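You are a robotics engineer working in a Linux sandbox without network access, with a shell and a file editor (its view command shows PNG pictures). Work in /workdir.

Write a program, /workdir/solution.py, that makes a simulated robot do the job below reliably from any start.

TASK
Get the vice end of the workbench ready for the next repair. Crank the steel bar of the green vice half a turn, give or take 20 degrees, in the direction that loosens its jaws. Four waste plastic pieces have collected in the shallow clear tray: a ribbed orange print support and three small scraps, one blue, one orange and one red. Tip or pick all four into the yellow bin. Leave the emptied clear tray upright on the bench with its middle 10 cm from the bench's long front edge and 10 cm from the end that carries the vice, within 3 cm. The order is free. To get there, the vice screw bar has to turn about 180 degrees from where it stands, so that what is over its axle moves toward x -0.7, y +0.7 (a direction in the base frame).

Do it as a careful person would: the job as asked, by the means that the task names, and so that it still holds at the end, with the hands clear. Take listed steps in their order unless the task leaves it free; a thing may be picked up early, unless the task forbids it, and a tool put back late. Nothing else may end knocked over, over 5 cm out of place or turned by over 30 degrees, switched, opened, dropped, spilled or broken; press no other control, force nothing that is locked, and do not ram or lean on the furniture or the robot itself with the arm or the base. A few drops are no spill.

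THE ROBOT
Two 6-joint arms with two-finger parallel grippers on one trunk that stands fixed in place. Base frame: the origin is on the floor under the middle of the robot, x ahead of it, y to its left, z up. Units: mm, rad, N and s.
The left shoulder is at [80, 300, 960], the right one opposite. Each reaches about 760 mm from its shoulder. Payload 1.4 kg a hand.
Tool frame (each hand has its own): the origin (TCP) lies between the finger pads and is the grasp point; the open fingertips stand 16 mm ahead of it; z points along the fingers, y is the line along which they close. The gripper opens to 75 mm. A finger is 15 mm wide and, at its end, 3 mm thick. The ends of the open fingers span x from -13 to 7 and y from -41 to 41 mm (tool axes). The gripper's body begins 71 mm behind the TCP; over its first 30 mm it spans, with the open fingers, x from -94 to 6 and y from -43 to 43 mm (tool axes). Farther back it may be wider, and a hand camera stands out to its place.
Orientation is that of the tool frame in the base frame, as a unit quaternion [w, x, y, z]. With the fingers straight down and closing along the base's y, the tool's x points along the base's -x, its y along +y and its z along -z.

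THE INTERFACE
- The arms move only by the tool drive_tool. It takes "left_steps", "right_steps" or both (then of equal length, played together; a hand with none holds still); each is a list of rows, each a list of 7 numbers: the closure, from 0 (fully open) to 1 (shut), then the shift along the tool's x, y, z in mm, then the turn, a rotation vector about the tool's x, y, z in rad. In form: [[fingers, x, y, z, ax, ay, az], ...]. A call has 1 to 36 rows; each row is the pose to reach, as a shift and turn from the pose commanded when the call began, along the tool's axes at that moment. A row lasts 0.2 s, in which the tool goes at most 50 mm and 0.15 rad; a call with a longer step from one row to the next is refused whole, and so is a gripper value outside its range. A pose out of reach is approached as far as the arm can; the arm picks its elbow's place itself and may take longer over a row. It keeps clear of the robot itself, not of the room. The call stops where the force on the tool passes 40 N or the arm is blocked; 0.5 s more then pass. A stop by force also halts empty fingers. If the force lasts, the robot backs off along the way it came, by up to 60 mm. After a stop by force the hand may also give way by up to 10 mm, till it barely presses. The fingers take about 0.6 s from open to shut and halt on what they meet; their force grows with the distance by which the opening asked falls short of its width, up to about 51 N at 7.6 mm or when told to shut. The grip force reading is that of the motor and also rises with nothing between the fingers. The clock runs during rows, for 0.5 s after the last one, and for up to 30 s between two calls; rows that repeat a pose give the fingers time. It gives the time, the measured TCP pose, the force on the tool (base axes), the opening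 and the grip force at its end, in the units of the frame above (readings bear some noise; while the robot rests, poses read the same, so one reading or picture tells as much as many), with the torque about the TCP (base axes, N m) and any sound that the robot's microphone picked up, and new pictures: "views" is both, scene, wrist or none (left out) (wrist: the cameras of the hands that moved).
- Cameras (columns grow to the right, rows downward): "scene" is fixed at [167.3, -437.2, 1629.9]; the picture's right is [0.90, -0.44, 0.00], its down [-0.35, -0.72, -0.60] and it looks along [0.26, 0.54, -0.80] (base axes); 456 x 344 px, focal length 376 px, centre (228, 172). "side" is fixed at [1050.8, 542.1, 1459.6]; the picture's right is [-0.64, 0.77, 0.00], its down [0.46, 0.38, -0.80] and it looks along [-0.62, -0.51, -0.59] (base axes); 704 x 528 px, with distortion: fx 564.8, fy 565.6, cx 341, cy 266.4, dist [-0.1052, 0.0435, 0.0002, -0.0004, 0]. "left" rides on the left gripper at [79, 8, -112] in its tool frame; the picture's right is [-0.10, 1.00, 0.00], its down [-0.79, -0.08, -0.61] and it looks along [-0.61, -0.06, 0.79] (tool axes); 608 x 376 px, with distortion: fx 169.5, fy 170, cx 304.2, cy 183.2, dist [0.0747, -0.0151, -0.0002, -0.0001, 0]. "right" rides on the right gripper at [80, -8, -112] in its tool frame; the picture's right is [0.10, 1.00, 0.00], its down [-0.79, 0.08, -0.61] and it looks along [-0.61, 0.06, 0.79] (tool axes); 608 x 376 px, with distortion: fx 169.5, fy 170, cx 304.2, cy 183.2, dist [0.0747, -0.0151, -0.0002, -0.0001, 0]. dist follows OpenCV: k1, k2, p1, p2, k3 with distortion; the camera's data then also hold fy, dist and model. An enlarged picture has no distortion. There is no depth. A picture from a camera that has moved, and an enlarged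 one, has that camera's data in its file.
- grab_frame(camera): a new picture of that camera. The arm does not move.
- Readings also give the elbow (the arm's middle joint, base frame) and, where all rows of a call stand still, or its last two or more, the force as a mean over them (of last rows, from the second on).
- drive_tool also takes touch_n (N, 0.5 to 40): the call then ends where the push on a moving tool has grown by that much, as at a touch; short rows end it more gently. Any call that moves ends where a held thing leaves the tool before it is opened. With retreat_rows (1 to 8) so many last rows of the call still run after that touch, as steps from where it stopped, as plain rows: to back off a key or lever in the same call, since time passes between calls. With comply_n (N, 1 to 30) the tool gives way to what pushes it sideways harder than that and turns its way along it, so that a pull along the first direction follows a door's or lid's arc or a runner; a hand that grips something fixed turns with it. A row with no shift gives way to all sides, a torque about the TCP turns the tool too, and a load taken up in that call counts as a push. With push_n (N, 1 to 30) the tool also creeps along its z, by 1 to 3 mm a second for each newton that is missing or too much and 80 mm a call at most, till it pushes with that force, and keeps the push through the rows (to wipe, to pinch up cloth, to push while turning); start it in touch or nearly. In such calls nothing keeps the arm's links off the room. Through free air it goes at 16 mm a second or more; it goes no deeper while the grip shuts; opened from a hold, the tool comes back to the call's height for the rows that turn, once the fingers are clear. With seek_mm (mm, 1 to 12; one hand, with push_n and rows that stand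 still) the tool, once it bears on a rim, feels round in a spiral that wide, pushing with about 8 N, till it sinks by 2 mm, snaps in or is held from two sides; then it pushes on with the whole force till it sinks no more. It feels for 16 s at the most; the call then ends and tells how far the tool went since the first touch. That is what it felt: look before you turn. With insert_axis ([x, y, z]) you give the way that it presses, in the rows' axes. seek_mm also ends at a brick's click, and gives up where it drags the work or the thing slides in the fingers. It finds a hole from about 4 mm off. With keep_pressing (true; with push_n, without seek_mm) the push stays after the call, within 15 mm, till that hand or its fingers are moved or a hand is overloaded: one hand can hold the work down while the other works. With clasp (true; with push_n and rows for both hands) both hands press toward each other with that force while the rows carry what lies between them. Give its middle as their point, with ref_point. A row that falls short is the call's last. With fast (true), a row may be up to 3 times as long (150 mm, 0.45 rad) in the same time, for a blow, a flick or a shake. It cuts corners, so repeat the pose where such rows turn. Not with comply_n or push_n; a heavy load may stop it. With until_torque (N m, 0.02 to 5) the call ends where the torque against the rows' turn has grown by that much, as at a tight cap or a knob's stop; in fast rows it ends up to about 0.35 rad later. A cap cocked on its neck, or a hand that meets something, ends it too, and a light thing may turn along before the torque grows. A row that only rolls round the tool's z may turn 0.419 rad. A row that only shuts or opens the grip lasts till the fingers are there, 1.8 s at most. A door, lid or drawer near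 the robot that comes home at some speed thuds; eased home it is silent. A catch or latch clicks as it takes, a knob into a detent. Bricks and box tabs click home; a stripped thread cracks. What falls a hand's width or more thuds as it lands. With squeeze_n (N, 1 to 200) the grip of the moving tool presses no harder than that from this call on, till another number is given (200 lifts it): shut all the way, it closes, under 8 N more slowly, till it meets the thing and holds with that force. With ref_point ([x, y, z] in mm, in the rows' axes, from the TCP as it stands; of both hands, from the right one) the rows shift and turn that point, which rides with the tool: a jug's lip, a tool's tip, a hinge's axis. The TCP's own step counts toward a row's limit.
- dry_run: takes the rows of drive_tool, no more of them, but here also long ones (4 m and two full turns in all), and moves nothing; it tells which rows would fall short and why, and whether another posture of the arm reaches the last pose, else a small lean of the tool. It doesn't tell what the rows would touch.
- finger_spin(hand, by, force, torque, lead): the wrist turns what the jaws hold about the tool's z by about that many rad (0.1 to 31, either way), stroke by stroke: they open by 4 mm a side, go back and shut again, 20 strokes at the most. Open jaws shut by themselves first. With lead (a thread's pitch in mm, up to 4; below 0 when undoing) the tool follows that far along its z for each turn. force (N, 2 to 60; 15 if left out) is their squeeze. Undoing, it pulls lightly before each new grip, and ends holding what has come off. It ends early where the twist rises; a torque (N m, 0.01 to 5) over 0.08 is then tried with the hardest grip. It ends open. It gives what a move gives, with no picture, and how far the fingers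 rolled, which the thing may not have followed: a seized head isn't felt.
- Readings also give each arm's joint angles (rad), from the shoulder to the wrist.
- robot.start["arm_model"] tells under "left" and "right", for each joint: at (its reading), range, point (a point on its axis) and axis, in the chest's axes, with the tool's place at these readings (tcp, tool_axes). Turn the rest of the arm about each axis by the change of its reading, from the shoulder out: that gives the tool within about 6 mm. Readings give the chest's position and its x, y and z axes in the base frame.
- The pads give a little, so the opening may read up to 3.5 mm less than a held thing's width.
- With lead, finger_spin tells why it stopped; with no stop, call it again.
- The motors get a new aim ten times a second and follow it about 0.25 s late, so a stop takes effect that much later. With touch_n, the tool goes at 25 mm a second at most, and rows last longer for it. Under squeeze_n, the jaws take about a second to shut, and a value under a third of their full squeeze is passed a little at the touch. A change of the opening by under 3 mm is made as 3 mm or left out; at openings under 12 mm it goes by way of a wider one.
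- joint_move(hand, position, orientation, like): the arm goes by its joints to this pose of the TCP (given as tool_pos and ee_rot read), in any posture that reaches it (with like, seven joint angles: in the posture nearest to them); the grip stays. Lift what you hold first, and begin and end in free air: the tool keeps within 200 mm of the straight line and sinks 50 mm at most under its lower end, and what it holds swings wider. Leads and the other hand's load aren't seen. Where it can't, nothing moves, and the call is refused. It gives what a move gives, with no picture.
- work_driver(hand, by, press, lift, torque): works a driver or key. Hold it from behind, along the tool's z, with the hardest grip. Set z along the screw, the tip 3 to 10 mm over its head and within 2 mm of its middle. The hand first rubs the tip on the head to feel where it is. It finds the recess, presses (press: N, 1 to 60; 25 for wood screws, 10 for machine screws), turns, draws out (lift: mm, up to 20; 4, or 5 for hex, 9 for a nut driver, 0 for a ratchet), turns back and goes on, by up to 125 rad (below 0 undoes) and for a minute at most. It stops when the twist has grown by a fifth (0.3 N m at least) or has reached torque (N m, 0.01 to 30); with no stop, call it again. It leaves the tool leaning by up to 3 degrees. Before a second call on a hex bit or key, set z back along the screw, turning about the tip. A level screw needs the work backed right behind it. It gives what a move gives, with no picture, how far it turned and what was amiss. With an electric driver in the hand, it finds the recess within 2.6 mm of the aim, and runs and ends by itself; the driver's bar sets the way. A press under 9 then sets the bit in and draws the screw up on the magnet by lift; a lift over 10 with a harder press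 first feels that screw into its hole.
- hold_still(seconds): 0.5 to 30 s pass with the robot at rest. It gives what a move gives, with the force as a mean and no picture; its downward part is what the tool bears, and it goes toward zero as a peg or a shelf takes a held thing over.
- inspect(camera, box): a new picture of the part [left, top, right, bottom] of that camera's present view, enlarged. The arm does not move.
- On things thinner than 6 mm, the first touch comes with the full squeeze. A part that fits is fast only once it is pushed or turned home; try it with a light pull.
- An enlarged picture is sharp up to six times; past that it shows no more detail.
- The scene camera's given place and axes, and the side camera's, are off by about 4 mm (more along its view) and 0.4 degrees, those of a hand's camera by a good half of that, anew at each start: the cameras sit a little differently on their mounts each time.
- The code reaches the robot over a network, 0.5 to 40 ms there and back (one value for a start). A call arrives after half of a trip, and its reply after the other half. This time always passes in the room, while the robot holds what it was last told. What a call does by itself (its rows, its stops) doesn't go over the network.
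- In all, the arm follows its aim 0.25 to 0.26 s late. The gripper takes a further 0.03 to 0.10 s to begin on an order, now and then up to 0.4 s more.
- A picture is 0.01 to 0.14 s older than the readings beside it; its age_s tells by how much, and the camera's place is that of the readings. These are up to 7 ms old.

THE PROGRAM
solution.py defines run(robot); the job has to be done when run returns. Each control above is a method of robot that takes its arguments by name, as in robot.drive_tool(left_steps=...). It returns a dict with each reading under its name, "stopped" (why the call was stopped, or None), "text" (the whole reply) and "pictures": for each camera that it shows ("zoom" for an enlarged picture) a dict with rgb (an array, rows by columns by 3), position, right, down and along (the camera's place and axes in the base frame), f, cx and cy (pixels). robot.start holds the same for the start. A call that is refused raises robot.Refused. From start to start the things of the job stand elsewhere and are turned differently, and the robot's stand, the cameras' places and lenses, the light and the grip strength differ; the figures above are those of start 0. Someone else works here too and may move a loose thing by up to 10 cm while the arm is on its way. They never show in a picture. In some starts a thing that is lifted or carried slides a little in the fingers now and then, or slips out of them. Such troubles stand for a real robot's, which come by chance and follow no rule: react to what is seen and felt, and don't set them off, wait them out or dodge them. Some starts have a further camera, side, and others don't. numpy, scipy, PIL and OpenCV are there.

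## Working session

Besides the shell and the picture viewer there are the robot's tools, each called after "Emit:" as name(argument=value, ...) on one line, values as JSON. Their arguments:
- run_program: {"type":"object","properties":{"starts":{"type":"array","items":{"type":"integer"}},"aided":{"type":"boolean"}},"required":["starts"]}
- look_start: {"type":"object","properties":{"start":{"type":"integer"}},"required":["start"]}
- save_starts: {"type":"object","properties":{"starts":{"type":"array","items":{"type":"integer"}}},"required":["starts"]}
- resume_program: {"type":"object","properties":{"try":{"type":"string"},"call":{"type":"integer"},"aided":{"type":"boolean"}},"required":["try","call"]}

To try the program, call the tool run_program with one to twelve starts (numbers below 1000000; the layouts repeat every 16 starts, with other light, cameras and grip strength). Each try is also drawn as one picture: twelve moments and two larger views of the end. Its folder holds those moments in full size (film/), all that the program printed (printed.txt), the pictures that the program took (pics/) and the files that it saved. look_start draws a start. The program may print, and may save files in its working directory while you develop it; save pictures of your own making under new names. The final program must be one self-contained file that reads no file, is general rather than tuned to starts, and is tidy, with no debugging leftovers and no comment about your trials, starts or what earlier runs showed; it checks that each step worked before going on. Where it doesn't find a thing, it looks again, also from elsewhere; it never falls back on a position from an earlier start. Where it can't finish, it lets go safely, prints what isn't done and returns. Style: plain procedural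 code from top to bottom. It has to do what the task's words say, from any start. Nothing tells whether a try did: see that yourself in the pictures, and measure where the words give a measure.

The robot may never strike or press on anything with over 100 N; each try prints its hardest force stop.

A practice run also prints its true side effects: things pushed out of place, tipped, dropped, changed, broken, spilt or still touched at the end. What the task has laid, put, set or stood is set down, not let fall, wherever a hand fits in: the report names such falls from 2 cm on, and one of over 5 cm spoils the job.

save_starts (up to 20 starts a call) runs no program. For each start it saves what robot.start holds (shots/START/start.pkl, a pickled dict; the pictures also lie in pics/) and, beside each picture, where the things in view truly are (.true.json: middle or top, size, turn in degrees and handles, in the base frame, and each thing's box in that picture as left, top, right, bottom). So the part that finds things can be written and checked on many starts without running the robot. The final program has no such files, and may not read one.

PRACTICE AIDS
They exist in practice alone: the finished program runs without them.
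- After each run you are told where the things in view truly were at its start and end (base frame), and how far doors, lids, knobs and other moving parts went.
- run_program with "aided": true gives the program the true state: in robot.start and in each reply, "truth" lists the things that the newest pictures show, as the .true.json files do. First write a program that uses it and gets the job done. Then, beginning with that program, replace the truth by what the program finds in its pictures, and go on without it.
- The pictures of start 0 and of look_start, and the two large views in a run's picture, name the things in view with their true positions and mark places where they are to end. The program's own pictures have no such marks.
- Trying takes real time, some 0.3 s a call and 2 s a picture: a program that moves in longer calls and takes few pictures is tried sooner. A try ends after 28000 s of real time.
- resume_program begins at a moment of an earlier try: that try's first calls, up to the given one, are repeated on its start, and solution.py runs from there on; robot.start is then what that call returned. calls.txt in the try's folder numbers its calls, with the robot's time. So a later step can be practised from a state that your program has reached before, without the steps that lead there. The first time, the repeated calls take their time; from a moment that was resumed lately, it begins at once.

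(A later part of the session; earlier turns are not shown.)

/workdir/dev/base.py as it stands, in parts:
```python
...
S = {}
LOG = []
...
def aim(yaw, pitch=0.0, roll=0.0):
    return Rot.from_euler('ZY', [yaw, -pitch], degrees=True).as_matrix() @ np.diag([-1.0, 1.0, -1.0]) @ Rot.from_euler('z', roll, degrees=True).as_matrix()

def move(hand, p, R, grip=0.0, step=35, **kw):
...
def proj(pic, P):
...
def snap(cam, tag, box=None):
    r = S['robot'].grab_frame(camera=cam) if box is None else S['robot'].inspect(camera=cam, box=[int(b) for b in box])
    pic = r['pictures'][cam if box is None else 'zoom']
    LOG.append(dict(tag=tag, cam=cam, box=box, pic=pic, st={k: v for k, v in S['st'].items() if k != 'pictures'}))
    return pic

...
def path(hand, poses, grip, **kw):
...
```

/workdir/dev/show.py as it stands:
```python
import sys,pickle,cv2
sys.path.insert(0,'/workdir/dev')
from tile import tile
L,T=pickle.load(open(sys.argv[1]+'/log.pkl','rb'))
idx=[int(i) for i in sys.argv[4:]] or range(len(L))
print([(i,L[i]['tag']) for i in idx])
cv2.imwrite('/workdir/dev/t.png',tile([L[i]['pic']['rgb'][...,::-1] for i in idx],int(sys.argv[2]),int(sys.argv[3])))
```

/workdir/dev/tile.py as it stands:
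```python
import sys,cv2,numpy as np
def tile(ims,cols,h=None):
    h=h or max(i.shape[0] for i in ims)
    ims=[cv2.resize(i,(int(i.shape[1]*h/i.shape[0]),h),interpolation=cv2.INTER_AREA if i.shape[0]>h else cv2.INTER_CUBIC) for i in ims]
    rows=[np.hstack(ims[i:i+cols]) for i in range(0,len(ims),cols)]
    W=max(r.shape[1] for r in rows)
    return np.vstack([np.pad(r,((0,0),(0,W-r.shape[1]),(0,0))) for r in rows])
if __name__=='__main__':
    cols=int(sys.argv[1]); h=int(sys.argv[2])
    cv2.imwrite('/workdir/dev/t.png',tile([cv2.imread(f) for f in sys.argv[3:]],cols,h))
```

Emit:
run_program(starts=[6,13], aided=true)

```text
start 6: the program ran to its end; ended at 39 s after 43 calls; force stops 0; side effects: none; picture: runs/005_start6/film.png
truly, at the start (base frame, mm): vice screw bar middle [527.0, -265.0, 896.0], turned to -0.0 degrees (shut 0.0, open 200.0); failed print scrap middle [521.0, -30.0, 860.0], turned 135.0 degrees; parts bin middle [571.0, 234.0, 912.0], turned -2.0 degrees; failed print scrap middle [479.0, 12.0, 860.0], turned 135.0 degrees; snapped print support middle [449.0, -18.0, 862.0], turned 135.0 degrees; failed print scrap middle [490.0, -62.0, 860.0], turned 135.0 degrees; clear parts tray middle [484.0, -25.0, 862.0], turned 135.0 degrees; bench light switch middle [388.0, 164.0, 780.0], turned to 12.0 degrees (shut -12.0, open 12.0); vice jaw middle [580.0, -212.0, 920.0], slid to -0.0 (shut 0.0, open 80.0); printed gear middle [707.0, 106.0, 854.0], turned 135.0 degrees; failed print scrap middle [782.0, -382.0, 860.0], turned -150.0 degrees; small bolt middle [788.0, 193.0, 854.0], turned -25.0 degrees; felt applicator middle [693.0, 14.0, 872.0], turned 145.0 degrees; scrap tray middle [806.0, -382.0, 870.0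], turned 135.0 degrees; spray bottle middle [820.0, -255.0, 985.0], turned -135.0 degrees
truly, at the end (base frame, mm): vice screw bar middle [525.0, -267.0, 896.0], turned to 170.9 degrees (shut 0.0, open 200.0); failed print scrap middle [521.0, -30.0, 860.0], turned 135.0 degrees; parts bin middle [571.0, 234.0, 912.0], turned -2.0 degrees; failed print scrap middle [479.0, 12.0, 860.0], turned 135.0 degrees; snapped print support middle [449.0, -18.0, 862.0], turned 135.0 degrees; failed print scrap middle [490.0, -62.0, 860.0], turned 135.0 degrees; clear parts tray middle [484.0, -25.0, 862.0], turned 135.0 degrees; vice jaw middle [578.0, -214.0, 920.0], slid to 2.8 (shut 0.0, open 80.0); failed print scrap middle [782.0, -382.0, 860.0], turned -150.0 degrees; scrap tray middle [806.0, -382.0, 870.0], turned 135.0 degrees; spray bottle middle [820.0, -255.0, 985.0], turned -135.0 degrees; bench light switch middle [388.0, 164.0, 780.0], turned to 12.0 degrees (shut -12.0, open 12.0); spray bottle trigger middle [846.0, -229.0, 1075.0], turned to -0.0 degrees (shut 0.0, open 20.0); bed glue tin middle [774.0, -46.0, 860.0], turned 135.0 degrees; felt applicator middle [693.0, 14.0, 872.0], turned 145.0 degrees
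truly, parts that move: vice screw bar turns from 0 (shut) to 200 (open) degrees: -0 at the start, -0 to 170.9 on the way, 170.9 at the end; bench light switch turns from -12 (shut) to 12 (open) degrees: 12 at the start, 12 to 12 on the way, 12 at the end; vice jaw slides from 0 (shut) to 80 (open) mm: -0 at the start, -0 to 2.8 on the way, 2.8 at the end; spray bottle trigger turns from 0 (shut) to 20 (open) degrees: -0 at the start, -0 to -0 on the way, -0 at the end; bath dial turns from 0 (shut) to 120 (open) degrees: 0 at the start, 0 to 0 on the way, 0 at the end

start 13: the program ran to its end; ended at 38 s after 43 calls; force stops 1, the hardest at 40 N; side effects: none; picture: runs/005_start13/film.png
truly, at the start (base frame, mm): vice screw bar middle [491.0, -159.0, 896.0], turned to -0.0 degrees (shut 0.0, open 200.0); failed print scrap middle [486.0, 76.0, 860.0], turned 135.0 degrees; parts bin middle [571.0, 346.0, 912.0], turned 36.0 degrees; failed print scrap middle [443.0, 118.0, 860.0], turned 135.0 degrees; snapped print support middle [414.0, 88.0, 862.0], turned 135.0 degrees; failed print scrap middle [455.0, 45.0, 860.0], turned 135.0 degrees; clear parts tray middle [449.0, 81.0, 862.0], turned 135.0 degrees; workbench top [948.0, 481.0, 850.0], turned 135.0 degrees; bench light switch middle [352.0, 270.0, 780.0], turned to 12.0 degrees (shut -12.0, open 12.0); vice jaw middle [544.0, -106.0, 920.0], slid to -0.0 (shut 0.0, open 80.0); failed print scrap middle [747.0, -276.0, 860.0], turned -150.0 degrees; scrap tray middle [771.0, -276.0, 870.0], turned 135.0 degrees; printed gear middle [672.0, 212.0, 854.0], turned 135.0 degrees; felt applicator middle [658.0, 120.0, 872.0], turned 145.0 degrees; spray bottle middle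 [785.0, -148.0, 985.0], turned -135.0 degrees; small bolt middle [752.0, 299.0, 854.0], turned -25.0 degrees
truly, at the end (base frame, mm): vice screw bar middle [489.0, -161.0, 896.0], turned to 173.5 degrees (shut 0.0, open 200.0); failed print scrap middle [486.0, 76.0, 860.0], turned 135.0 degrees; parts bin middle [571.0, 346.0, 912.0], turned 36.0 degrees; failed print scrap middle [443.0, 118.0, 860.0], turned 135.0 degrees; snapped print support middle [414.0, 88.0, 862.0], turned 135.0 degrees; failed print scrap middle [455.0, 45.0, 860.0], turned 135.0 degrees; clear parts tray middle [449.0, 81.0, 862.0], turned 135.0 degrees; workbench top [948.0, 481.0, 850.0], turned 135.0 degrees; vice jaw middle [542.0, -108.0, 920.0], slid to 2.9 (shut 0.0, open 80.0); bench light switch middle [352.0, 270.0, 780.0], turned to 12.0 degrees (shut -12.0, open 12.0); failed print scrap middle [747.0, -276.0, 860.0], turned -150.0 degrees; scrap tray middle [771.0, -276.0, 870.0], turned 135.0 degrees; spray bottle middle [785.0, -148.0, 985.0], turned -135.0 degrees; spray bottle trigger middle [811.0, -123.0, 1075.0], turned to -0.0 degrees (shut 0.0, open 20.0); bed glue tin middle [739.0, 60.0, 860.0], turned 135.0 degrees; felt applicator middle [658.0, 120.0, 872.0], turned 145.0 degrees
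truly, parts that move: vice screw bar turns from 0 (shut) to 200 (open) degrees: -0 at the start, -0 to 173.5 on the way, 173.5 at the end; bench light switch turns from -12 (shut) to 12 (open) degrees: 12 at the start, 12 to 12 on the way, 12 at the end; vice jaw slides from 0 (shut) to 80 (open) mm: -0 at the start, -0 to 2.9 on the way, 2.9 at the end; spray bottle trigger turns from 0 (shut) to 20 (open) degrees: -0 at the start, -0 to -0 on the way, -0 at the end
```

```bash
cd /workdir; cut -c1-170 runs/005_start13/notes.txt; echo; tail -12 runs/005_start6/notes.txt | cut -c1-170; python3 dev/show.py runs/005_start13 3 350 0 1 3 5 6 7 11 17 19
```

```text
left to [ 260  380 1000] err [-1.1 -1.2 -5.4] [ 0.2  0.6 -0.2] None [-2.1, -0.7, -3.0] 75.0 []
right to [ 330 -330 1000] err [ 1.7 -0.4 -3.9] [0.  0.9 0. ] None [2.6, 1.3, -1.3] 75.0 []
right to [ 442. -208. 1046.] err [-4.6 -1.8  6.3] [-0.2 -0.6 -0.4] None [-1.2, -0.9, -0.4] 75.0 []
right to [ 442. -208. 1046.] err [-0.1  0.3 -0.2] [0.1 0.1 0.3] None [-3.6, -0.7, -2.3] 75.0 []
right to [ 427. -223.  966.] err [ 3.1  1.7 -1.1] [-0.3 -0.1  0.2] None [4.0, 0.7, 0.0] 75.0 []
right to [ 427. -223.  966.] err [ 1.1 -0.1  1.2] [-0.1 -0.4 -0. ] None [1.9, 0.7, 0.8] 75.0 []
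right to [ 388. -184.  916.] err [-0.2 -0.6  4. ] [ 0.5 -0.4 -0. ] None [0.4, -0.8, 2.6] 75.0 []
right to [ 388. -184.  916.] err [0.4 0.2 0.2] [ 0.2 -0.1 -0. ] None [-0.6, -1.3, 2.7] 75.0 []
right to [ 394. -175.  910.] err [-0.   1.3 -3.6] [-0.5 -0.   0.1] None [0.4, 0.2, 2.6] 75.0 []
right to [ 394. -175.  910.] err [-0.3  0.4 -2.9] [0.1 0.4 0. ] None [1.8, 1.1, -4.2] 75.0 []
right to [ 422. -147.  903.] err [-3.9 -0.1  4.7] [ 0.1 -0.4  0.2] None [-2.8, -1.0, 2.6] 75.0 []
right to [ 422. -147.  903.] err [-0.  -0.7 -1.2] [ 0.2  0.4 -0.2] None [-1.4, -1.1, 3.7] 75.0 []
right to [ 454. -116.  896.] err [-3.3 -7.1  3.1] [ 0.2 -0.7  0.1] stopped in row 4 (right hand): the force on the tool passed its limit at 40 N (the readings are from af
right to [ 454. -116.  896.] err [-2.8 -5.9  2.6] [ 0.3 -0.6 -0.1] None [-6.3, -7.9, 2.3] 75.0 []
right path [ 451. -122.  899.] err [3.8 7.3 2.2] [-1.5 -2.4  0.7] None [-0.8, -1.3, -0.1] [-0.3, -0.23, 0.15] 8.9 []
right path [ 465. -128.  856.] err [-2.3  2.2 10.5] [ 2.7  0.1 -0.1] None [-6.5, -1.7, 6.2] [-0.05, -0.05, -0.15] 8.7 []
[40.2, 0.7] [0.169, 0.564, 0.0, 2.538, -1.326, 1.08, 0.726]
right path [ 494. -156.  839.] err [-6.9  1.7  6.4] [ 1.4 -1.   1.3] None [-17.2, -4.8, 7.1] [1.04, -1.21, -0.48] 9.3 []
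[86.6, 1.4] [0.15, 0.607, 0.0, 2.505, -1.332, 1.044, -0.098]
right path [ 522. -185.  856.] err [-5.6  1.3  1.7] [ 0.3 -0.4  2.2] None [-23.6, -9.2, 11.7] [0.25, 0.27, 0.2] 9.3 []
[130.9, 2.2] [0.122, 0.599, 0.0, 2.466, -1.255, 1.005, -0.915]
right path [ 534. -196.  896.] err [ 5.4 -0.9 -2.2] [ 1.   1.  -1.3] None [-18.4, -7.5, 9.2] [0.61, 0.83, 0.18] 8.2 []
[173.5, 2.9] [0.124, 0.567, 0.0, 2.44, -1.196, 1.063, -1.665]
right path [ 540. -197.  894.] err [  5.5  -4.4 -20.4] [-3.4  2.8 -2.4] None [-1.8, 0.3, 0.4] [0.06, -0.03, 0.06] 74.7 []
right to [ 475. -256.  910.] err [ 1.3 -0.6 -8.6] [-0.7  1.4 -0.4] None [2.5, 1.2, -1.9] 74.7 []

right to [ 490. -222.  896.] err [0.2 1.3 0.2] [ 0.1  0.1 -0.1] None [-5.5, -0.3, 3.6] 74.9 []
right path [ 490. -221.  896.] err [ 2.9  0.  -0.3] [-1.7 -1.9  0.4] None [-2.2, -0.6, 1.5] [-0.32, -0.18, 0.03] 11.5 []
right path [ 501. -234.  856.] err [-0.3  2.5 10.3] [ 2.4  0.5 -0.1] None [-4.2, -1.4, 4.9] [-0.01, 0.0, -0.06] 9.0 []
[35.9, 0.6] [-0.159, 0.597, 0.0, 2.368, -1.115, 0.763, 0.62]
right path [ 530. -262.  839.] err [-5.8  2.8  6.8] [ 0.8 -1.7  1.9] None [-12.2, 0.2, 7.0] [0.4, -0.52, -0.18] 9.6 []
[83.4, 1.4] [-0.169, 0.648, 0.0, 2.332, -1.136, 0.724, -0.213]
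right path [ 558. -291.  856.] err [-5.   4.8 -1.2] [1.2 1.  2.7] None [-16.3, -2.7, 9.5] [0.17, 0.15, 0.19] 9.3 []
[125.7, 2.1] [-0.182, 0.651, 0.0, 2.271, -1.023, 0.7, -1.012]
right path [ 570. -302.  896.] err [ 5.9  0.9 -3.3] [ 0.   0.1 -1.1] None [-7.6, -0.3, 4.8] [0.47, 0.73, -0.06] 8.3 []
[170.9, 2.8] [-0.175, 0.634, 0.0, 2.26, -1.023, 0.777, -1.787]
right path [ 576. -302.  893.] err [  2.2 -10.9 -11.8] [-2.3  1.7 -3.9] None [-2.4, 0.7, 2.1] [0.07, -0.02, 0.02] 74.9 []
right to [ 511. -362.  910.] err [ 1.8 -0.8 -5.9] [-0.5  0.7 -0.5] None [3.3, -0.5, -3.6] 74.9 []
[(0, 'v0'), (1, 'v0'), (3, 'v1'), (5, 'v2'), (6, 'v3'), (7, 'v3'), (11, 'shut'), (17, 'end'), (19, 'vice')]
```

View /workdir/dev/t.png

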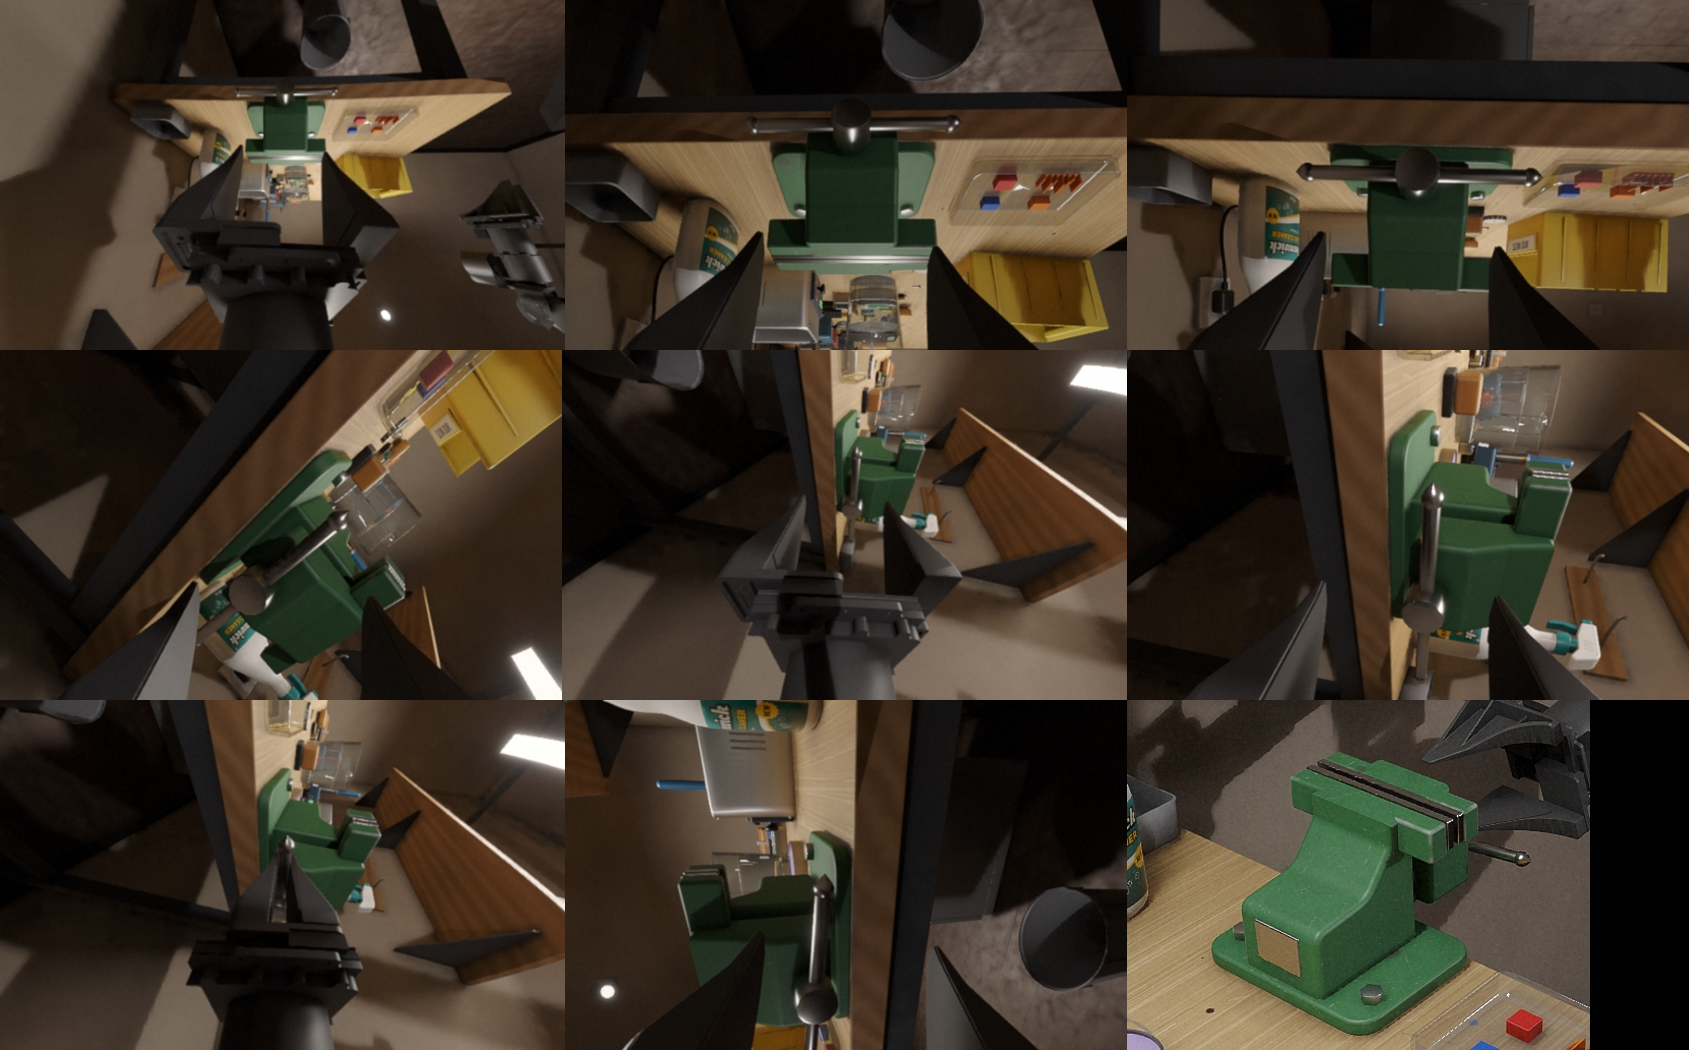

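```bash
cd /workdir; cat > dev/truth.py <<'E'
import json,pickle,numpy as np
U=np.array([1,1,0])/2**.5;V=np.array([1,-1,0])/2**.5;Z=np.array([0,0,1.])
def truth(s):
    th={}
    for ss in (s%16,s%16+16):
      for c in ['scene','left','right','side']:
        for t in json.load(open(f'/workdir/shots/{ss}/pics/000_{c}.true.json'))['things']:
            n=t['name']
            if n=='failed print scrap': n={14:'blue',16:'orange',18:'red',20:'other'}[int(t['size'][1])]
            th[n]=t
    tray=np.array(th['clear parts tray']['centre']);C=tray-75*U-220*V;C[2]=850
    th['corner']=C
    return th
def start(s): return pickle.load(open(f'/workdir/shots/{s}/start.pkl','rb'))
E
cat > dev/colstat.py <<'E'
import sys;sys.path.insert(0,'dev')
from truth import *
from base import proj
import cv2
np.set_printoptions(precision=2,suppress=True,linewidth=170)
def lc(rgb):
    l=np.log(rgb.astype(float)+8);return np.stack([l[...,0]-l[...,1],l[...,1]-l[...,2],l[...,1]],-1)
rows={}
for s in range(32):
    th=truth(s);st=start(s)
    for cam in('scene','side'):
        p=st['pictures'][cam];L=lc(cv2.GaussianBlur(p['rgb'],(0,0),.6));h,w=L.shape[:2]
        def at(P):
            uv=proj(p,P).astype(int);ok=(uv[:,0]>=0)&(uv[:,0]<w)&(uv[:,1]>=0)&(uv[:,1]<h);return L[uv[ok,1],uv[ok,0]]
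        wood=np.median(at(np.array([th['corner']+u*U+v*V for u in range(20,300,10) for v in range(20,320,10)])),0)
        rows.setdefault('wood',[]).append(wood)
        for k in('red','blue','orange','snapped print support','felt applicator'):
            c=np.array(th[k]['centre']);uv=proj(p,c)[0].astype(int)
            pa=L[uv[1]-3:uv[1]+4,uv[0]-3:uv[0]+4].reshape(-1,3)
            if len(pa):
                d=np.linalg.norm((pa-wood)[:,:2],axis=1);rows.setdefault(k,[]).append(np.median(pa[d>=np.percentile(d,70)],0)-wood)
        c=np.array(th['parts bin']['centre']);x=at(c+np.random.randn(300,3)*30)-wood
        rows.setdefault('bin',[]).append(np.median(x,0))
        x=at(th['corner']+420*V+60*U+40*Z+np.random.randn(300,3)*20)-wood
        rows.setdefault('vice',[]).append(np.median(x,0))
        x=at(np.array(th['clear parts tray']['centre'])+np.random.uniform(-45,45,(300,1))*U+np.random.uniform(-65,65,(300,1))*V)-wood
        rows.setdefault('tray',[]).append(np.median(x,0))
for k,r in rows.items():
    r=np.array(r);print(k[:8].ljust(8),*[np.percentile(r[:,i],[3,15,50,85,97]) for i in range(3)])
E
python3 dev/colstat.py
```

```text
Traceback (most recent call last):
  File "/workdir/dev/colstat.py", line 18, in <module>
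    c=np.array(th[k]['centre']);uv=proj(p,c)[0].astype(int)
               ~~^^^
KeyError: 'felt applicator'
```

```bash
cd /workdir; sed -i "s/^            c=np.array(th\[k\]\['centre'\]);uv/            if k not in th: continue\n            c=np.array(th[k]['centre']);uv/" dev/colstat.py; python3 dev/colstat.py 2>&1 | tail
```

```text
wood     [0.06 0.08 0.11 0.14 0.17] [0.15 0.17 0.23 0.3  0.36] [4.7  4.84 4.93 5.03 5.12]
red      [0.26 0.46 0.84 1.1  1.19] [-0.29 -0.24 -0.19 -0.13 -0.08] [-1.51 -1.14 -0.73 -0.32 -0.09]
blue     [-0.71 -0.63 -0.46 -0.29 -0.24] [-1.05 -0.93 -0.71 -0.55 -0.46] [-0.93 -0.59 -0.25 -0.13  0.02]
orange   [0.15 0.19 0.31 0.48 0.55] [-0.01  0.04  0.34  0.59  0.71] [-0.85 -0.68 -0.14 -0.02  0.04]
snapped  [0.12 0.26 0.61 0.79 0.89] [-0.12  0.01  0.38  0.63  0.86] [-1.5  -1.35 -0.97 -0.52 -0.14]
felt app [-0.04  0.06  0.14  0.31  0.33] [-0.17  0.06  0.24  0.43  0.47] [-0.85 -0.72 -0.27  0.06  0.2 ]
bin      [-0.06 -0.05 -0.04 -0.02  0.04] [0.03 0.09 0.31 0.53 0.78] [-0.14  0.15  0.27  0.36  0.49]
vice     [-0.61 -0.59 -0.54 -0.33 -0.28] [-0.17 -0.11  0.05  0.18  0.22] [-0.46 -0.27 -0.2  -0.01  0.11]
tray     [-0.03 -0.03 -0.01  0.01  0.02] [-0.16 -0.1  -0.07 -0.04 -0.  ] [-0.24 -0.19 -0.09 -0.04 -0.  ]
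```

```bash
cd /workdir; cat > dev/models.py <<'E'
import numpy as np
def block(x0,x1,y0,y1,z0,z1,cut=0):
    ring=[(x0+cut,y0),(x1-cut,y0),(x1,y0+cut),(x1,y1-cut),(x1-cut,y1),(x0+cut,y1),(x0,y1-cut),(x0,y0+cut)]
    return np.array([(x,y,z) for x,y in ring for z in(z0,z1)],float)
def slab(profile,half):
    return np.array([(x,y,z) for x,z in profile for y in(-half,half)],float)
VICE=[block(5,145,-72,72,0,12,10),slab([(15,12),(130,12),(130,68),(15,68)],35),slab([(15,60),(75,68),(45,115),(15,115)],35),
      block(-22,36,-62,62,92,125),slab([(-45,22),(0,22),(0,120),(-32,120),(-45,70)],32)]
E
cat > dev/vmodel.py <<'E'
import sys;sys.path.insert(0,'dev')
from truth import *
from base import proj
from models import *
from tile import tile
import cv2
ims=[]
for run,s in(('runs/005_start13',13),('runs/005_start6',6)):
    L,T=pickle.load(open(run+'/log.pkl','rb'));th=truth(s);O=th['corner']+420*V
    for i in(19,21):
        p=L[i]['pic'];k=760/p['rgb'].shape[1];im=cv2.resize(p['rgb'][...,::-1],None,fx=k,fy=k,interpolation=cv2.INTER_CUBIC)
        for m in VICE:
            uv=proj(p,O+m@np.array([U,-V,Z]))*k
            cv2.polylines(im,[cv2.convexHull(uv.astype(np.int32))],True,(255,0,255),1)
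        for a,b in(([-68,-85,46],[-68,85,46]),([0,-200,0],[0,300,0])):
            uv=(proj(p,O+np.array([a,b])@np.array([U,-V,Z]))*k).astype(int);cv2.line(im,uv[0],uv[1],(0,255,255),1)
        ims.append(im)
cv2.imwrite('dev/t.png',tile(ims,2,570))
E
python3 dev/vmodel.py
```

```text
(no output)
```

View /workdir/dev/t.png

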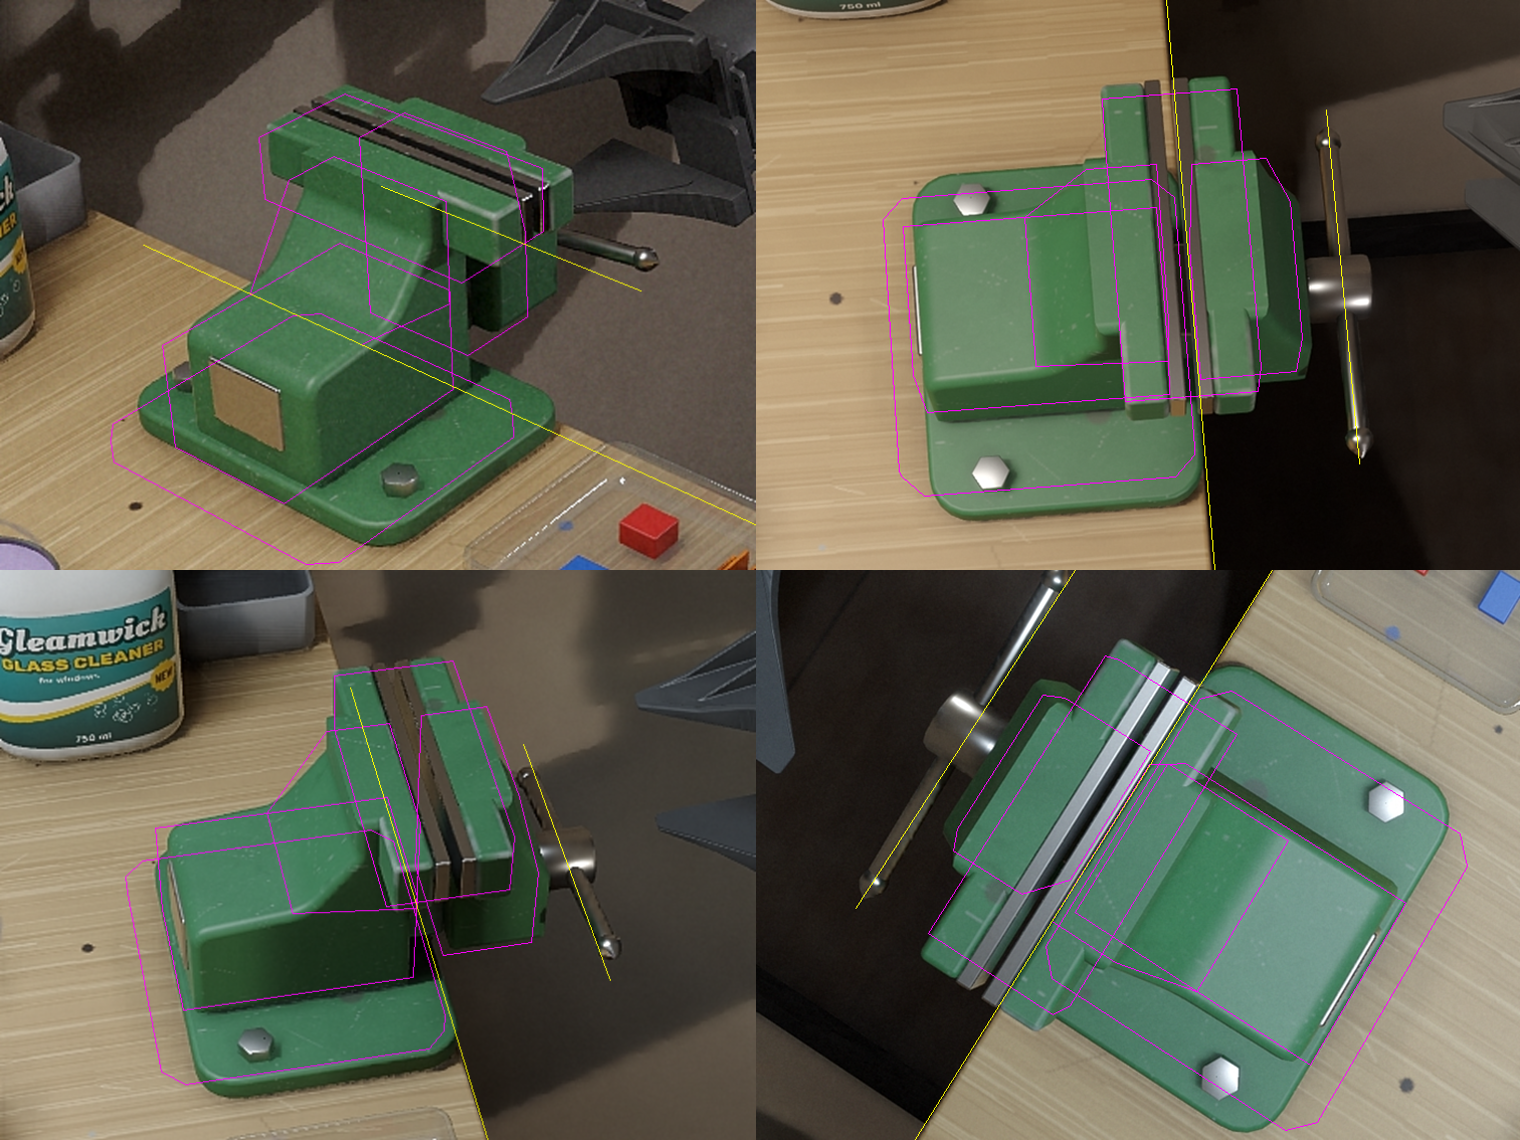

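```bash
cd /workdir; cat > dev/vis.py <<'E'
import cv2
import numpy as np
from scipy.ndimage import map_coordinates
from scipy.optimize import least_squares
from scipy.spatial import ConvexHull
from scipy.spatial.transform import Rotation

UP = np.array([0.0, 0.0, 1.0])

def unit(v):
    return v / np.linalg.norm(v, axis=-1, keepdims=True)

def spin(rotvec):
    return cv2.Rodrigues(np.asarray(rotvec, float))[0]

def to_base(pose, points):
    return np.asarray(points, float) @ spin(UP * pose[3]).T + pose[:3]

def to_local(pose, points):
    return (np.asarray(points, float) - pose[:3]) @ spin(UP * pose[3])

def block(x0, x1, y0, y1, z0, z1, cut=0.0):
    ring = [(x0 + cut, y0), (x1 - cut, y0), (x1, y0 + cut), (x1, y1 - cut),
            (x1 - cut, y1), (x0 + cut, y1), (x0, y1 - cut), (x0, y0 + cut)]
    return np.array([(x, y, z) for x, y in ring for z in (z0, z1)], float)

def slab(profile, half_width):
    return np.array([(x, y, z) for x, z in profile for y in (-half_width, half_width)], float)

def shape(parts, spacing=5.0):
    planes, points, along, faces = [], [], [], []
    for corners in parts:
        hull = ConvexHull(corners)
        planes.append(np.unique(hull.equations.round(5), axis=0))
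        for i, neighbours in enumerate(hull.neighbors):
            for k, j in enumerate(neighbours):
                if i < j and hull.equations[i, :3] @ hull.equations[j, :3] < 0.999:
                    a, b = corners[np.delete(hull.simplices[i], k)]
                    count = max(1, round(np.linalg.norm(b - a) / spacing))
                    points += [a + (b - a) * (n + 0.5) / count for n in range(count)]
                    along += [b - a] * count
                    faces += [hull.equations[[i, j]]] * count
    return {'planes': planes, 'points': np.array(points), 'along': np.array(along), 'faces': np.array(faces)}

def reach_of_rays(form, eye, rays):
    nearest = np.full(len(rays), np.inf)
    for planes in form['planes']:
        rate = rays @ planes[:, :3].T + 1e-12
        when = -(planes[:, :3] @ eye + planes[:, 3]) / rate
        enter = np.where(rate < 0, when, 0.0).max(1)
        leave = np.where(rate > 0, when, np.inf).min(1)
        nearest = np.where(enter < leave, np.minimum(nearest, enter), nearest)
    return nearest

def outline(form, eye):
    facing = form['faces'] @ np.append(eye, 1.0) > 0
    rim = facing[:, 0] != facing[:, 1]
    points = form['points'][rim]
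    outward = unit(np.cross(form['along'][rim], points - eye))
    outward *= np.sign((outward * form['faces'][rim, :, :3].sum(1)).sum(1))[:, None]
    free = np.isinf(reach_of_rays(form, eye, points + outward - eye))
    return points[free], outward[free]

def make_view(pic, tcp=None):
    rgb = np.ascontiguousarray(pic['rgb'], np.uint8)
    lens = np.array([[pic['f'], 0, pic['cx'] - 0.5], [0, pic.get('fy', pic['f']), pic['cy'] - 0.5], [0, 0, 1]])
    valid = np.ones(rgb.shape[:2], np.uint8)
    if pic.get('dist') is not None:
        valid = cv2.undistort(valid, lens, np.array(pic['dist'], float))
        rgb = cv2.undistort(rgb, lens, np.array(pic['dist'], float))
    rgb = cv2.GaussianBlur(rgb.astype(np.float32), (0, 0), 0.7)
    eye = np.array(pic['position'], float)
    return {'rgb': rgb, 'lens': lens, 'valid': valid > 0, 'eye0': eye, 'pivot': eye if tcp is None else np.array(tcp, float),
            'axes0': np.array([pic['right'], pic['down'], pic['along']], float), 'error': np.zeros(6)}

def camera(view, error=None):
    error = view['error'] if error is None else error
    turn = spin(error[3:])
    return view['pivot'] + error[:3] + turn @ (view['eye0'] - view['pivot']), view['axes0'] @ turn.T

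def project(view, points, error=None):
    eye, axes = camera(view, error)
    seen = (points - eye) @ axes.T @ view['lens'].T
    return seen[..., :2] / np.maximum(seen[..., 2:], 1e-3)

def rays_of(view, pixels):
    pixels = np.asarray(pixels, float)
    return np.concatenate([pixels, np.ones_like(pixels[..., :1])], -1) @ np.linalg.inv(view['lens']).T @ camera(view)[1]

def on_level(view, pixels, height):
    eye, rays = camera(view)[0], rays_of(view, pixels)
    return eye + rays * (height - eye[2]) / np.minimum(rays[..., 2:], -1e-3)

def sample(image, pixels, outside=0.0):
    return map_coordinates(image, [pixels[..., 1], pixels[..., 0]], order=1, cval=outside)
E
cat > dev/vdim.py <<'E'
import sys;sys.path.insert(0,'dev')
from truth import *
from vis import *
from tile import tile
np.set_printoptions(precision=1,suppress=True,linewidth=170)
def green(v):
    r,g,b=v['rgb'].transpose(2,0,1);return np.clip(np.minimum(g-r,2*(g-b))/(g+40)/.2,0,1)
def parts(d):
    return [block(d[0],d[1],-d[2],d[2],0,d[3],d[4]),slab([(d[5],10),(d[6],10),(d[6],d[7]),(d[5],d[7])],d[8]),slab([(d[5],50),(d[9],d[7]),(d[10],d[11]),(d[5],d[11])],d[8]),
      block(d[12],d[13],-d[14],d[14],d[15],d[16]),slab([(d[17],d[18]),(d[19],d[18]),(d[19],d[20]),(d[21],d[20]),(d[17],d[22])],d[23])]
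d0=np.array([0,128,80,12,12, 15,122,68,37,70,42,120, -26,34,66,95,125, -50,24,-5,122,-34,65,37.])
views=[]
for run,s in(('runs/005_start13',13),('runs/005_start6',6)):
    L,T=pickle.load(open(run+'/log.pkl','rb'));th=truth(s)
    for i in(19,21):views.append((make_view(L[i]['pic']),np.r_[th['corner']+420*V-0*U,np.pi/4],True))
    for i in(1,3,5,7):views.append((make_view(L[i]['pic'],L[i]['st']['right_tool_pos']),np.r_[th['corner']+420*V,np.pi/4],False))
for s in range(32):
    st=start(s);th=truth(s)
    for c in('scene','side'):views.append((make_view(st['pictures'][c]),np.r_[th['corner']+420*V,np.pi/4],False))
d=d0.copy()
def locate(P,pts):
    out=[]
    for p in pts:
        best=None
        for k,c in enumerate(P):
            A=c[:,None];B=c[None]-A;t=np.clip(((p-A)*B).sum(-1)/((B*B).sum(-1)+1e-9),0,1);e=np.linalg.norm(A+t[...,None]*B-p,axis=-1);i,j=np.unravel_index(e.argmin(),e.shape)
            if best is None or e[i,j]<best[0]:best=(e[i,j],k,i,j,t[i,j])
        out.append(best[1:])
    return out
for it,w in enumerate((24,16,10,7,5,4,4)):
    P=parts(d);F=shape(P);loc=locate(P,F['points']);idx={tuple(p):n for n,p in enumerate(F['points'])}
    def pts_of(d):
        Q=parts(d);return np.array([Q[k][i]*(1-t)+Q[k][j]*t for k,i,j,t in loc])
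    dP=np.array([pts_of(d+np.eye(len(d))[i])-pts_of(d) for i in range(len(d))])
    H=np.eye(len(d))/25;g=(d0-d)/25
    for vi,(v,pose,_) in enumerate(views):
        G=green(v);wrist=np.linalg.norm(v['pivot']-v['eye0'])>1
        for rep in range(3):
            eye=camera(v)[0];p,o=outline(F,to_local(pose,eye));n=[idx[tuple(q)] for q in p]
            uv=project(v,to_base(pose,p));nn=project(v,to_base(pose,p+o))-uv;sc=np.linalg.norm(nn,axis=1);nn/=sc[:,None]
            off=np.linspace(-w,w,49)[None]*sc[:,None];pr=sample(G,uv[:,None]+off[...,None]*nn[:,None],np.nan)
            cum=np.cumsum(pr-.5,1);k=np.nan_to_num(cum,nan=-99).argmax(1);ok=np.isfinite(cum[:,-1])&(k>2)&(k<45)
            if ok.sum()<30:break
            tg=uv+(off[np.arange(len(k)),k]+sc*w/48)[:,None]*nn
            sig=np.array([8]*3+[.07]*3) if wrist else np.array([4]*3+[.007]*3)
            f=lambda e,q=p:(((project(v,to_base(pose,q),e)-tg)*nn).sum(1)/np.maximum(sc,1)/2)[ok]
            r=least_squares(lambda x:np.r_[f(x*sig),x],v['error']/sig,loss='cauchy',diff_step=None);v['error']=r.x*sig
        else:
            r0=f(v['error']);W=1/(1+r0**2);Jd=np.array([f(v['error'],p+dP[i][n])-r0 for i in range(len(d))]).T
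            Je=np.array([(f(v['error']+np.eye(6)[i]*sig*.01)-r0)*100 for i in range(6)]).T
            A=Je.T@(W[:,None]*Je)+np.eye(6);B=Je.T@(W[:,None]*Jd);H+=Jd.T@(W[:,None]*Jd)-B.T@np.linalg.solve(A,B)
            g+=-Jd.T@(W*r0)+B.T@np.linalg.solve(A,Je.T@(W*r0)+v['error']/sig)
    if it>1:d=d+np.linalg.solve(H,g)
    print(d)
ims=[]
for v,pose,_ in views[:9]:
    im=np.ascontiguousarray(v['rgb'][...,::-1]).astype(np.uint8);k=376/im.shape[0];im=cv2.resize(im,None,fx=k,fy=k)
    p,o=outline(shape(parts(d),2),to_local(pose,camera(v)[0]))
    bar=[[-65,y,46] for y in range(-85,86,5)]+[[0,y,0] for y in range(-200,400,10)]
    for q in (project(v,to_base(pose,np.vstack([p,bar])))+.5)*k:
        if abs(q).max()<2000:cv2.circle(im,q.astype(int),0,(255,0,255))
    ims.append(im);print(v['error'][:3],np.degrees(v['error'][3:]))
cv2.imwrite('dev/t.png',tile(ims,3,376))
E
time python3 dev/vdim.py
```

```text
[  0. 128.  80.  12.  12.  15. 122.  68.  37.  70.  42. 120. -26.  34.  66.  95. 125. -50.  24.  -5. 122. -34.  65.  37.]
[  0. 128.  80.  12.  12.  15. 122.  68.  37.  70.  42. 120. -26.  34.  66.  95. 125. -50.  24.  -5. 122. -34.  65.  37.]
[  3.  130.7  82.6  10.8  12.7  20.6 125.6  65.8  38.5  73.9  41.8 121.7 -16.3  37.4  67.7  95.5 124.2 -45.   29.8  -0.8 122.7 -25.2  63.   36.1]
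[  2.9 131.4  83.3   9.6  12.7  21.5 125.4  65.5  39.1  72.7  40.1 121.9 -15.3  37.2  68.7  94.7 123.  -44.7  29.5  -0.1 123.2 -23.3  62.4  36.1]
[  2.9 131.7  83.4   9.2  12.7  21.8 125.4  65.4  39.3  72.1  39.  122.  -15.1  37.1  69.3  94.  122.1 -44.6  29.1   0.  123.5 -22.7  62.2  36.1]
[  2.8 131.7  83.4   9.2  12.7  22.  125.1  65.4  39.4  71.6  38.5 121.8 -15.3  36.8  69.6  93.5 121.8 -44.8  29.    0.  123.7 -22.7  62.3  36.1]
[  2.8 131.8  83.4   9.   12.7  22.2 125.1  65.3  39.4  71.3  38.2 121.7 -15.2  36.7  69.7  93.2 121.6 -44.8  29.    0.1 123.6 -22.7  62.3  36.1]
[ 1.8 -7.3 -8.5] [ 0.2 -0.1  0.5]
[ 5.9 -1.  -8.3] [-0.1  0.1  0.2]
[36.2 76.9 51.6] [-18.5  18.8 -12.8]
[  2.1 -28.  -59.4] [ 13.3 -10.9   8.5]
[-0.2 -6.1  0.4] [-0.6  4.2  0.4]
[ 4.1 -5.2 -2.8] [1.1 4.3 1.2]
[  4.1  -3.3 -10.5] [-0.  -0.2 -0. ]
[  1.3   0.5 -21.4] [-0.1 -0.1  0.2]
[ -6.3   1.1 -10.5] [ 4.7  2.2 -3.2]
real	0m14.263s
user	0m13.725s
sys	0m0.574s
```

View /workdir/dev/t.png

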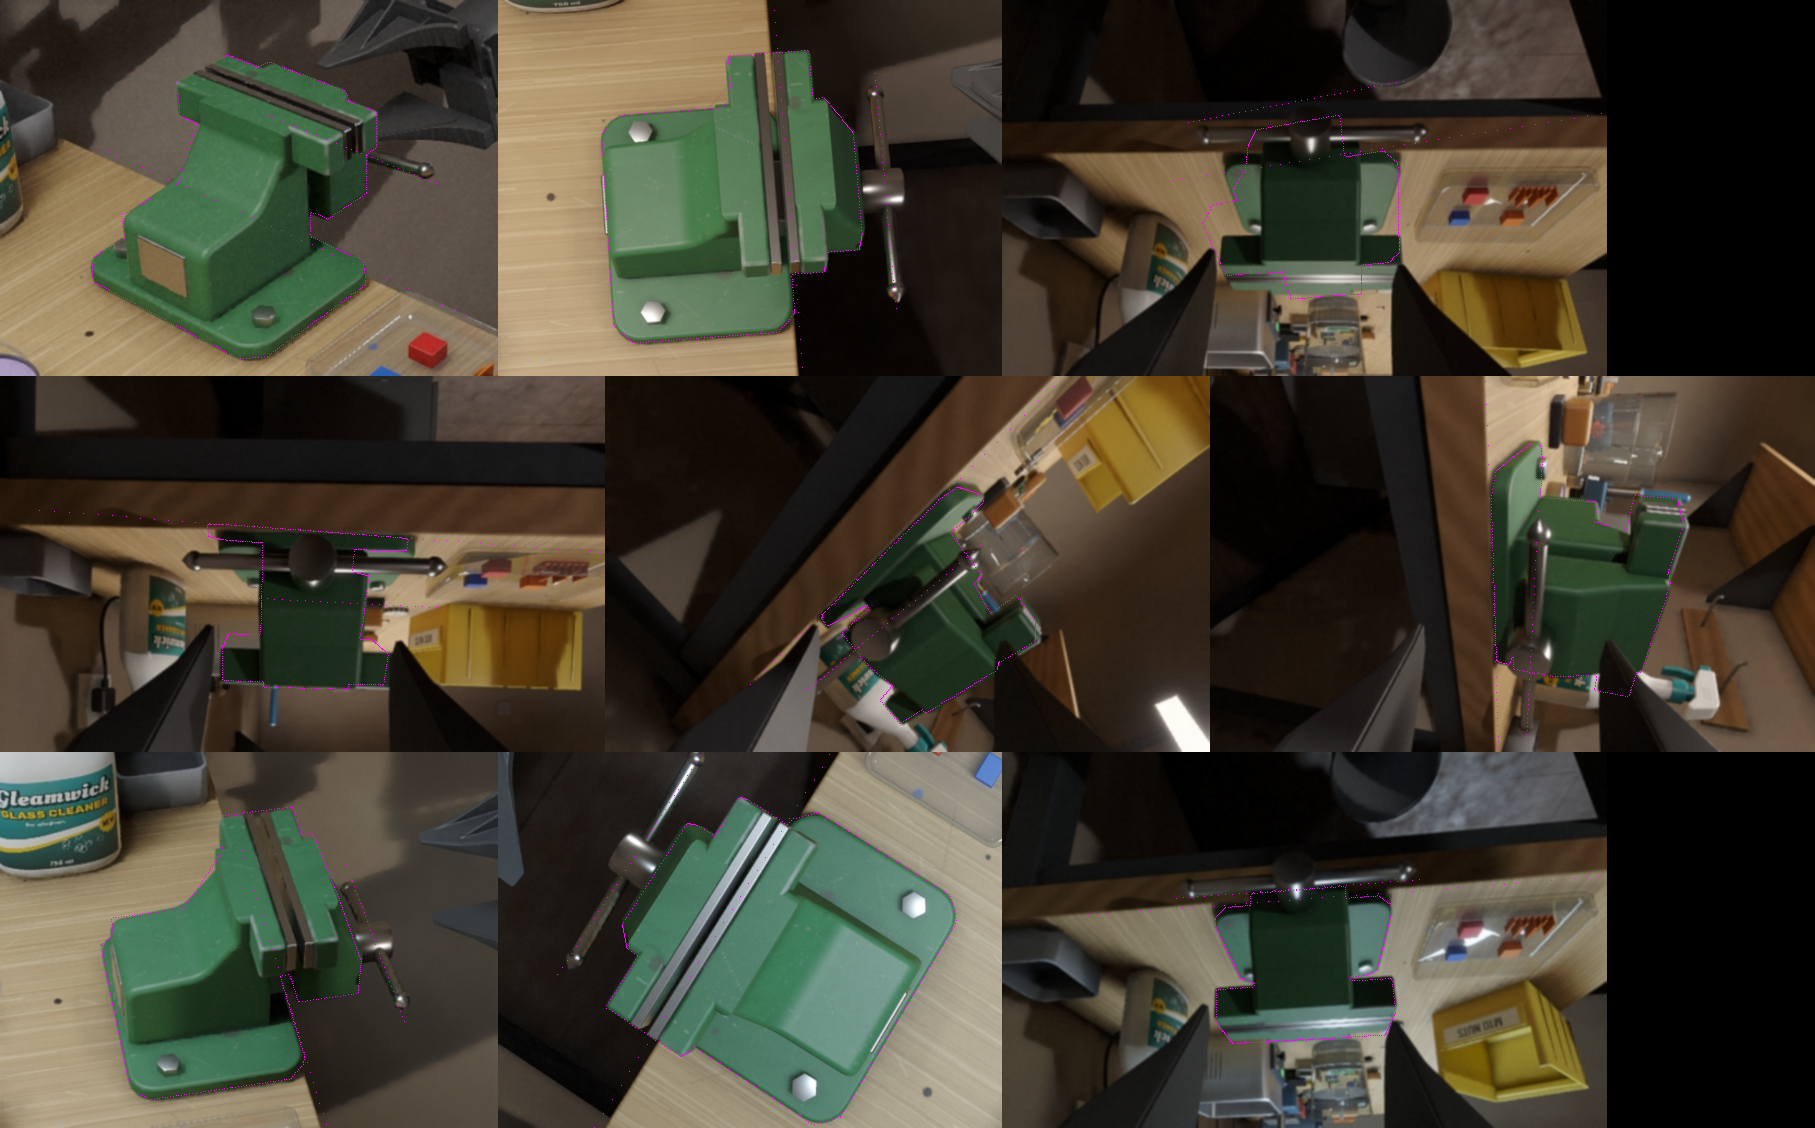

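```bash
cd /workdir; cp dev/base.py solution.py; cat >> solution.py <<'E'

def run(robot):
    S['robot'] = robot; S['st'] = robot.start
    T = robot.start['truth']
    get = lambda n: np.array([t for t in T if t['name'] == n][0]['centre'])
    tray = get('clear parts tray'); tray[2] = 850; C = tray - 75 * U - 220 * V; H = C - 65 * U + 420 * V + 46 * Z; B = get('parts bin')
    move('left', [260, 330, 960], aim(8, 0), grip=1)
    move('left', [223, 463, 1000], aim(45, 5), grip=1)
    move('right', [290, -340, 960], aim(-8, 0), grip=1)
    move('right', [223, -463, 1000], aim(-45, 5), grip=1)
    snap('scene', 'parked')
    move('left', [280, 300, 1060], aim(0, 20), grip=1)
    move('left', C + [0, 20, 260], aim(0, 28), grip=1)
    snap('left', 'survey'); snap('left', 'survey', [144, 0, 464, 198])
    move('left', tray - 70 * V + 170 * Z, aim(-40, 26), grip=0.5)
    snap('left', 'hover'); snap('left', 'hover', [164, 0, 444, 174])
    d = B - [60, 300, B[2]]; yaw = np.degrees(np.arctan2(d[1], d[0]))
    move('left', B - d / np.linalg.norm(d) * 110 + 150 * Z, aim(yaw, 26), grip=0.8)
    snap('left', 'bin')
    move('left', [280, 300, 1060], aim(0, 20), grip=1)
    move('right', [300, -360, 1030], aim(0, 20), grip=0.4)
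    for k, (du, dv, dz, yaw, pit, roll) in enumerate([(-90, 0, 110, 40, 45, 0), (-90, -60, 16, 38, 78, 90), (-45, -60, 7, 38, 78, 90)]):
        for i in range(2):
            move('right', H + du * U + dv * V + dz * Z, aim(yaw, pit, roll), grip=0.4)
        snap('right', 'v%d' % k, [134, 20, 474, 230])
    pickle.dump((LOG, T), open('log.pkl', 'wb'))
E
```

```text
(no output)
```

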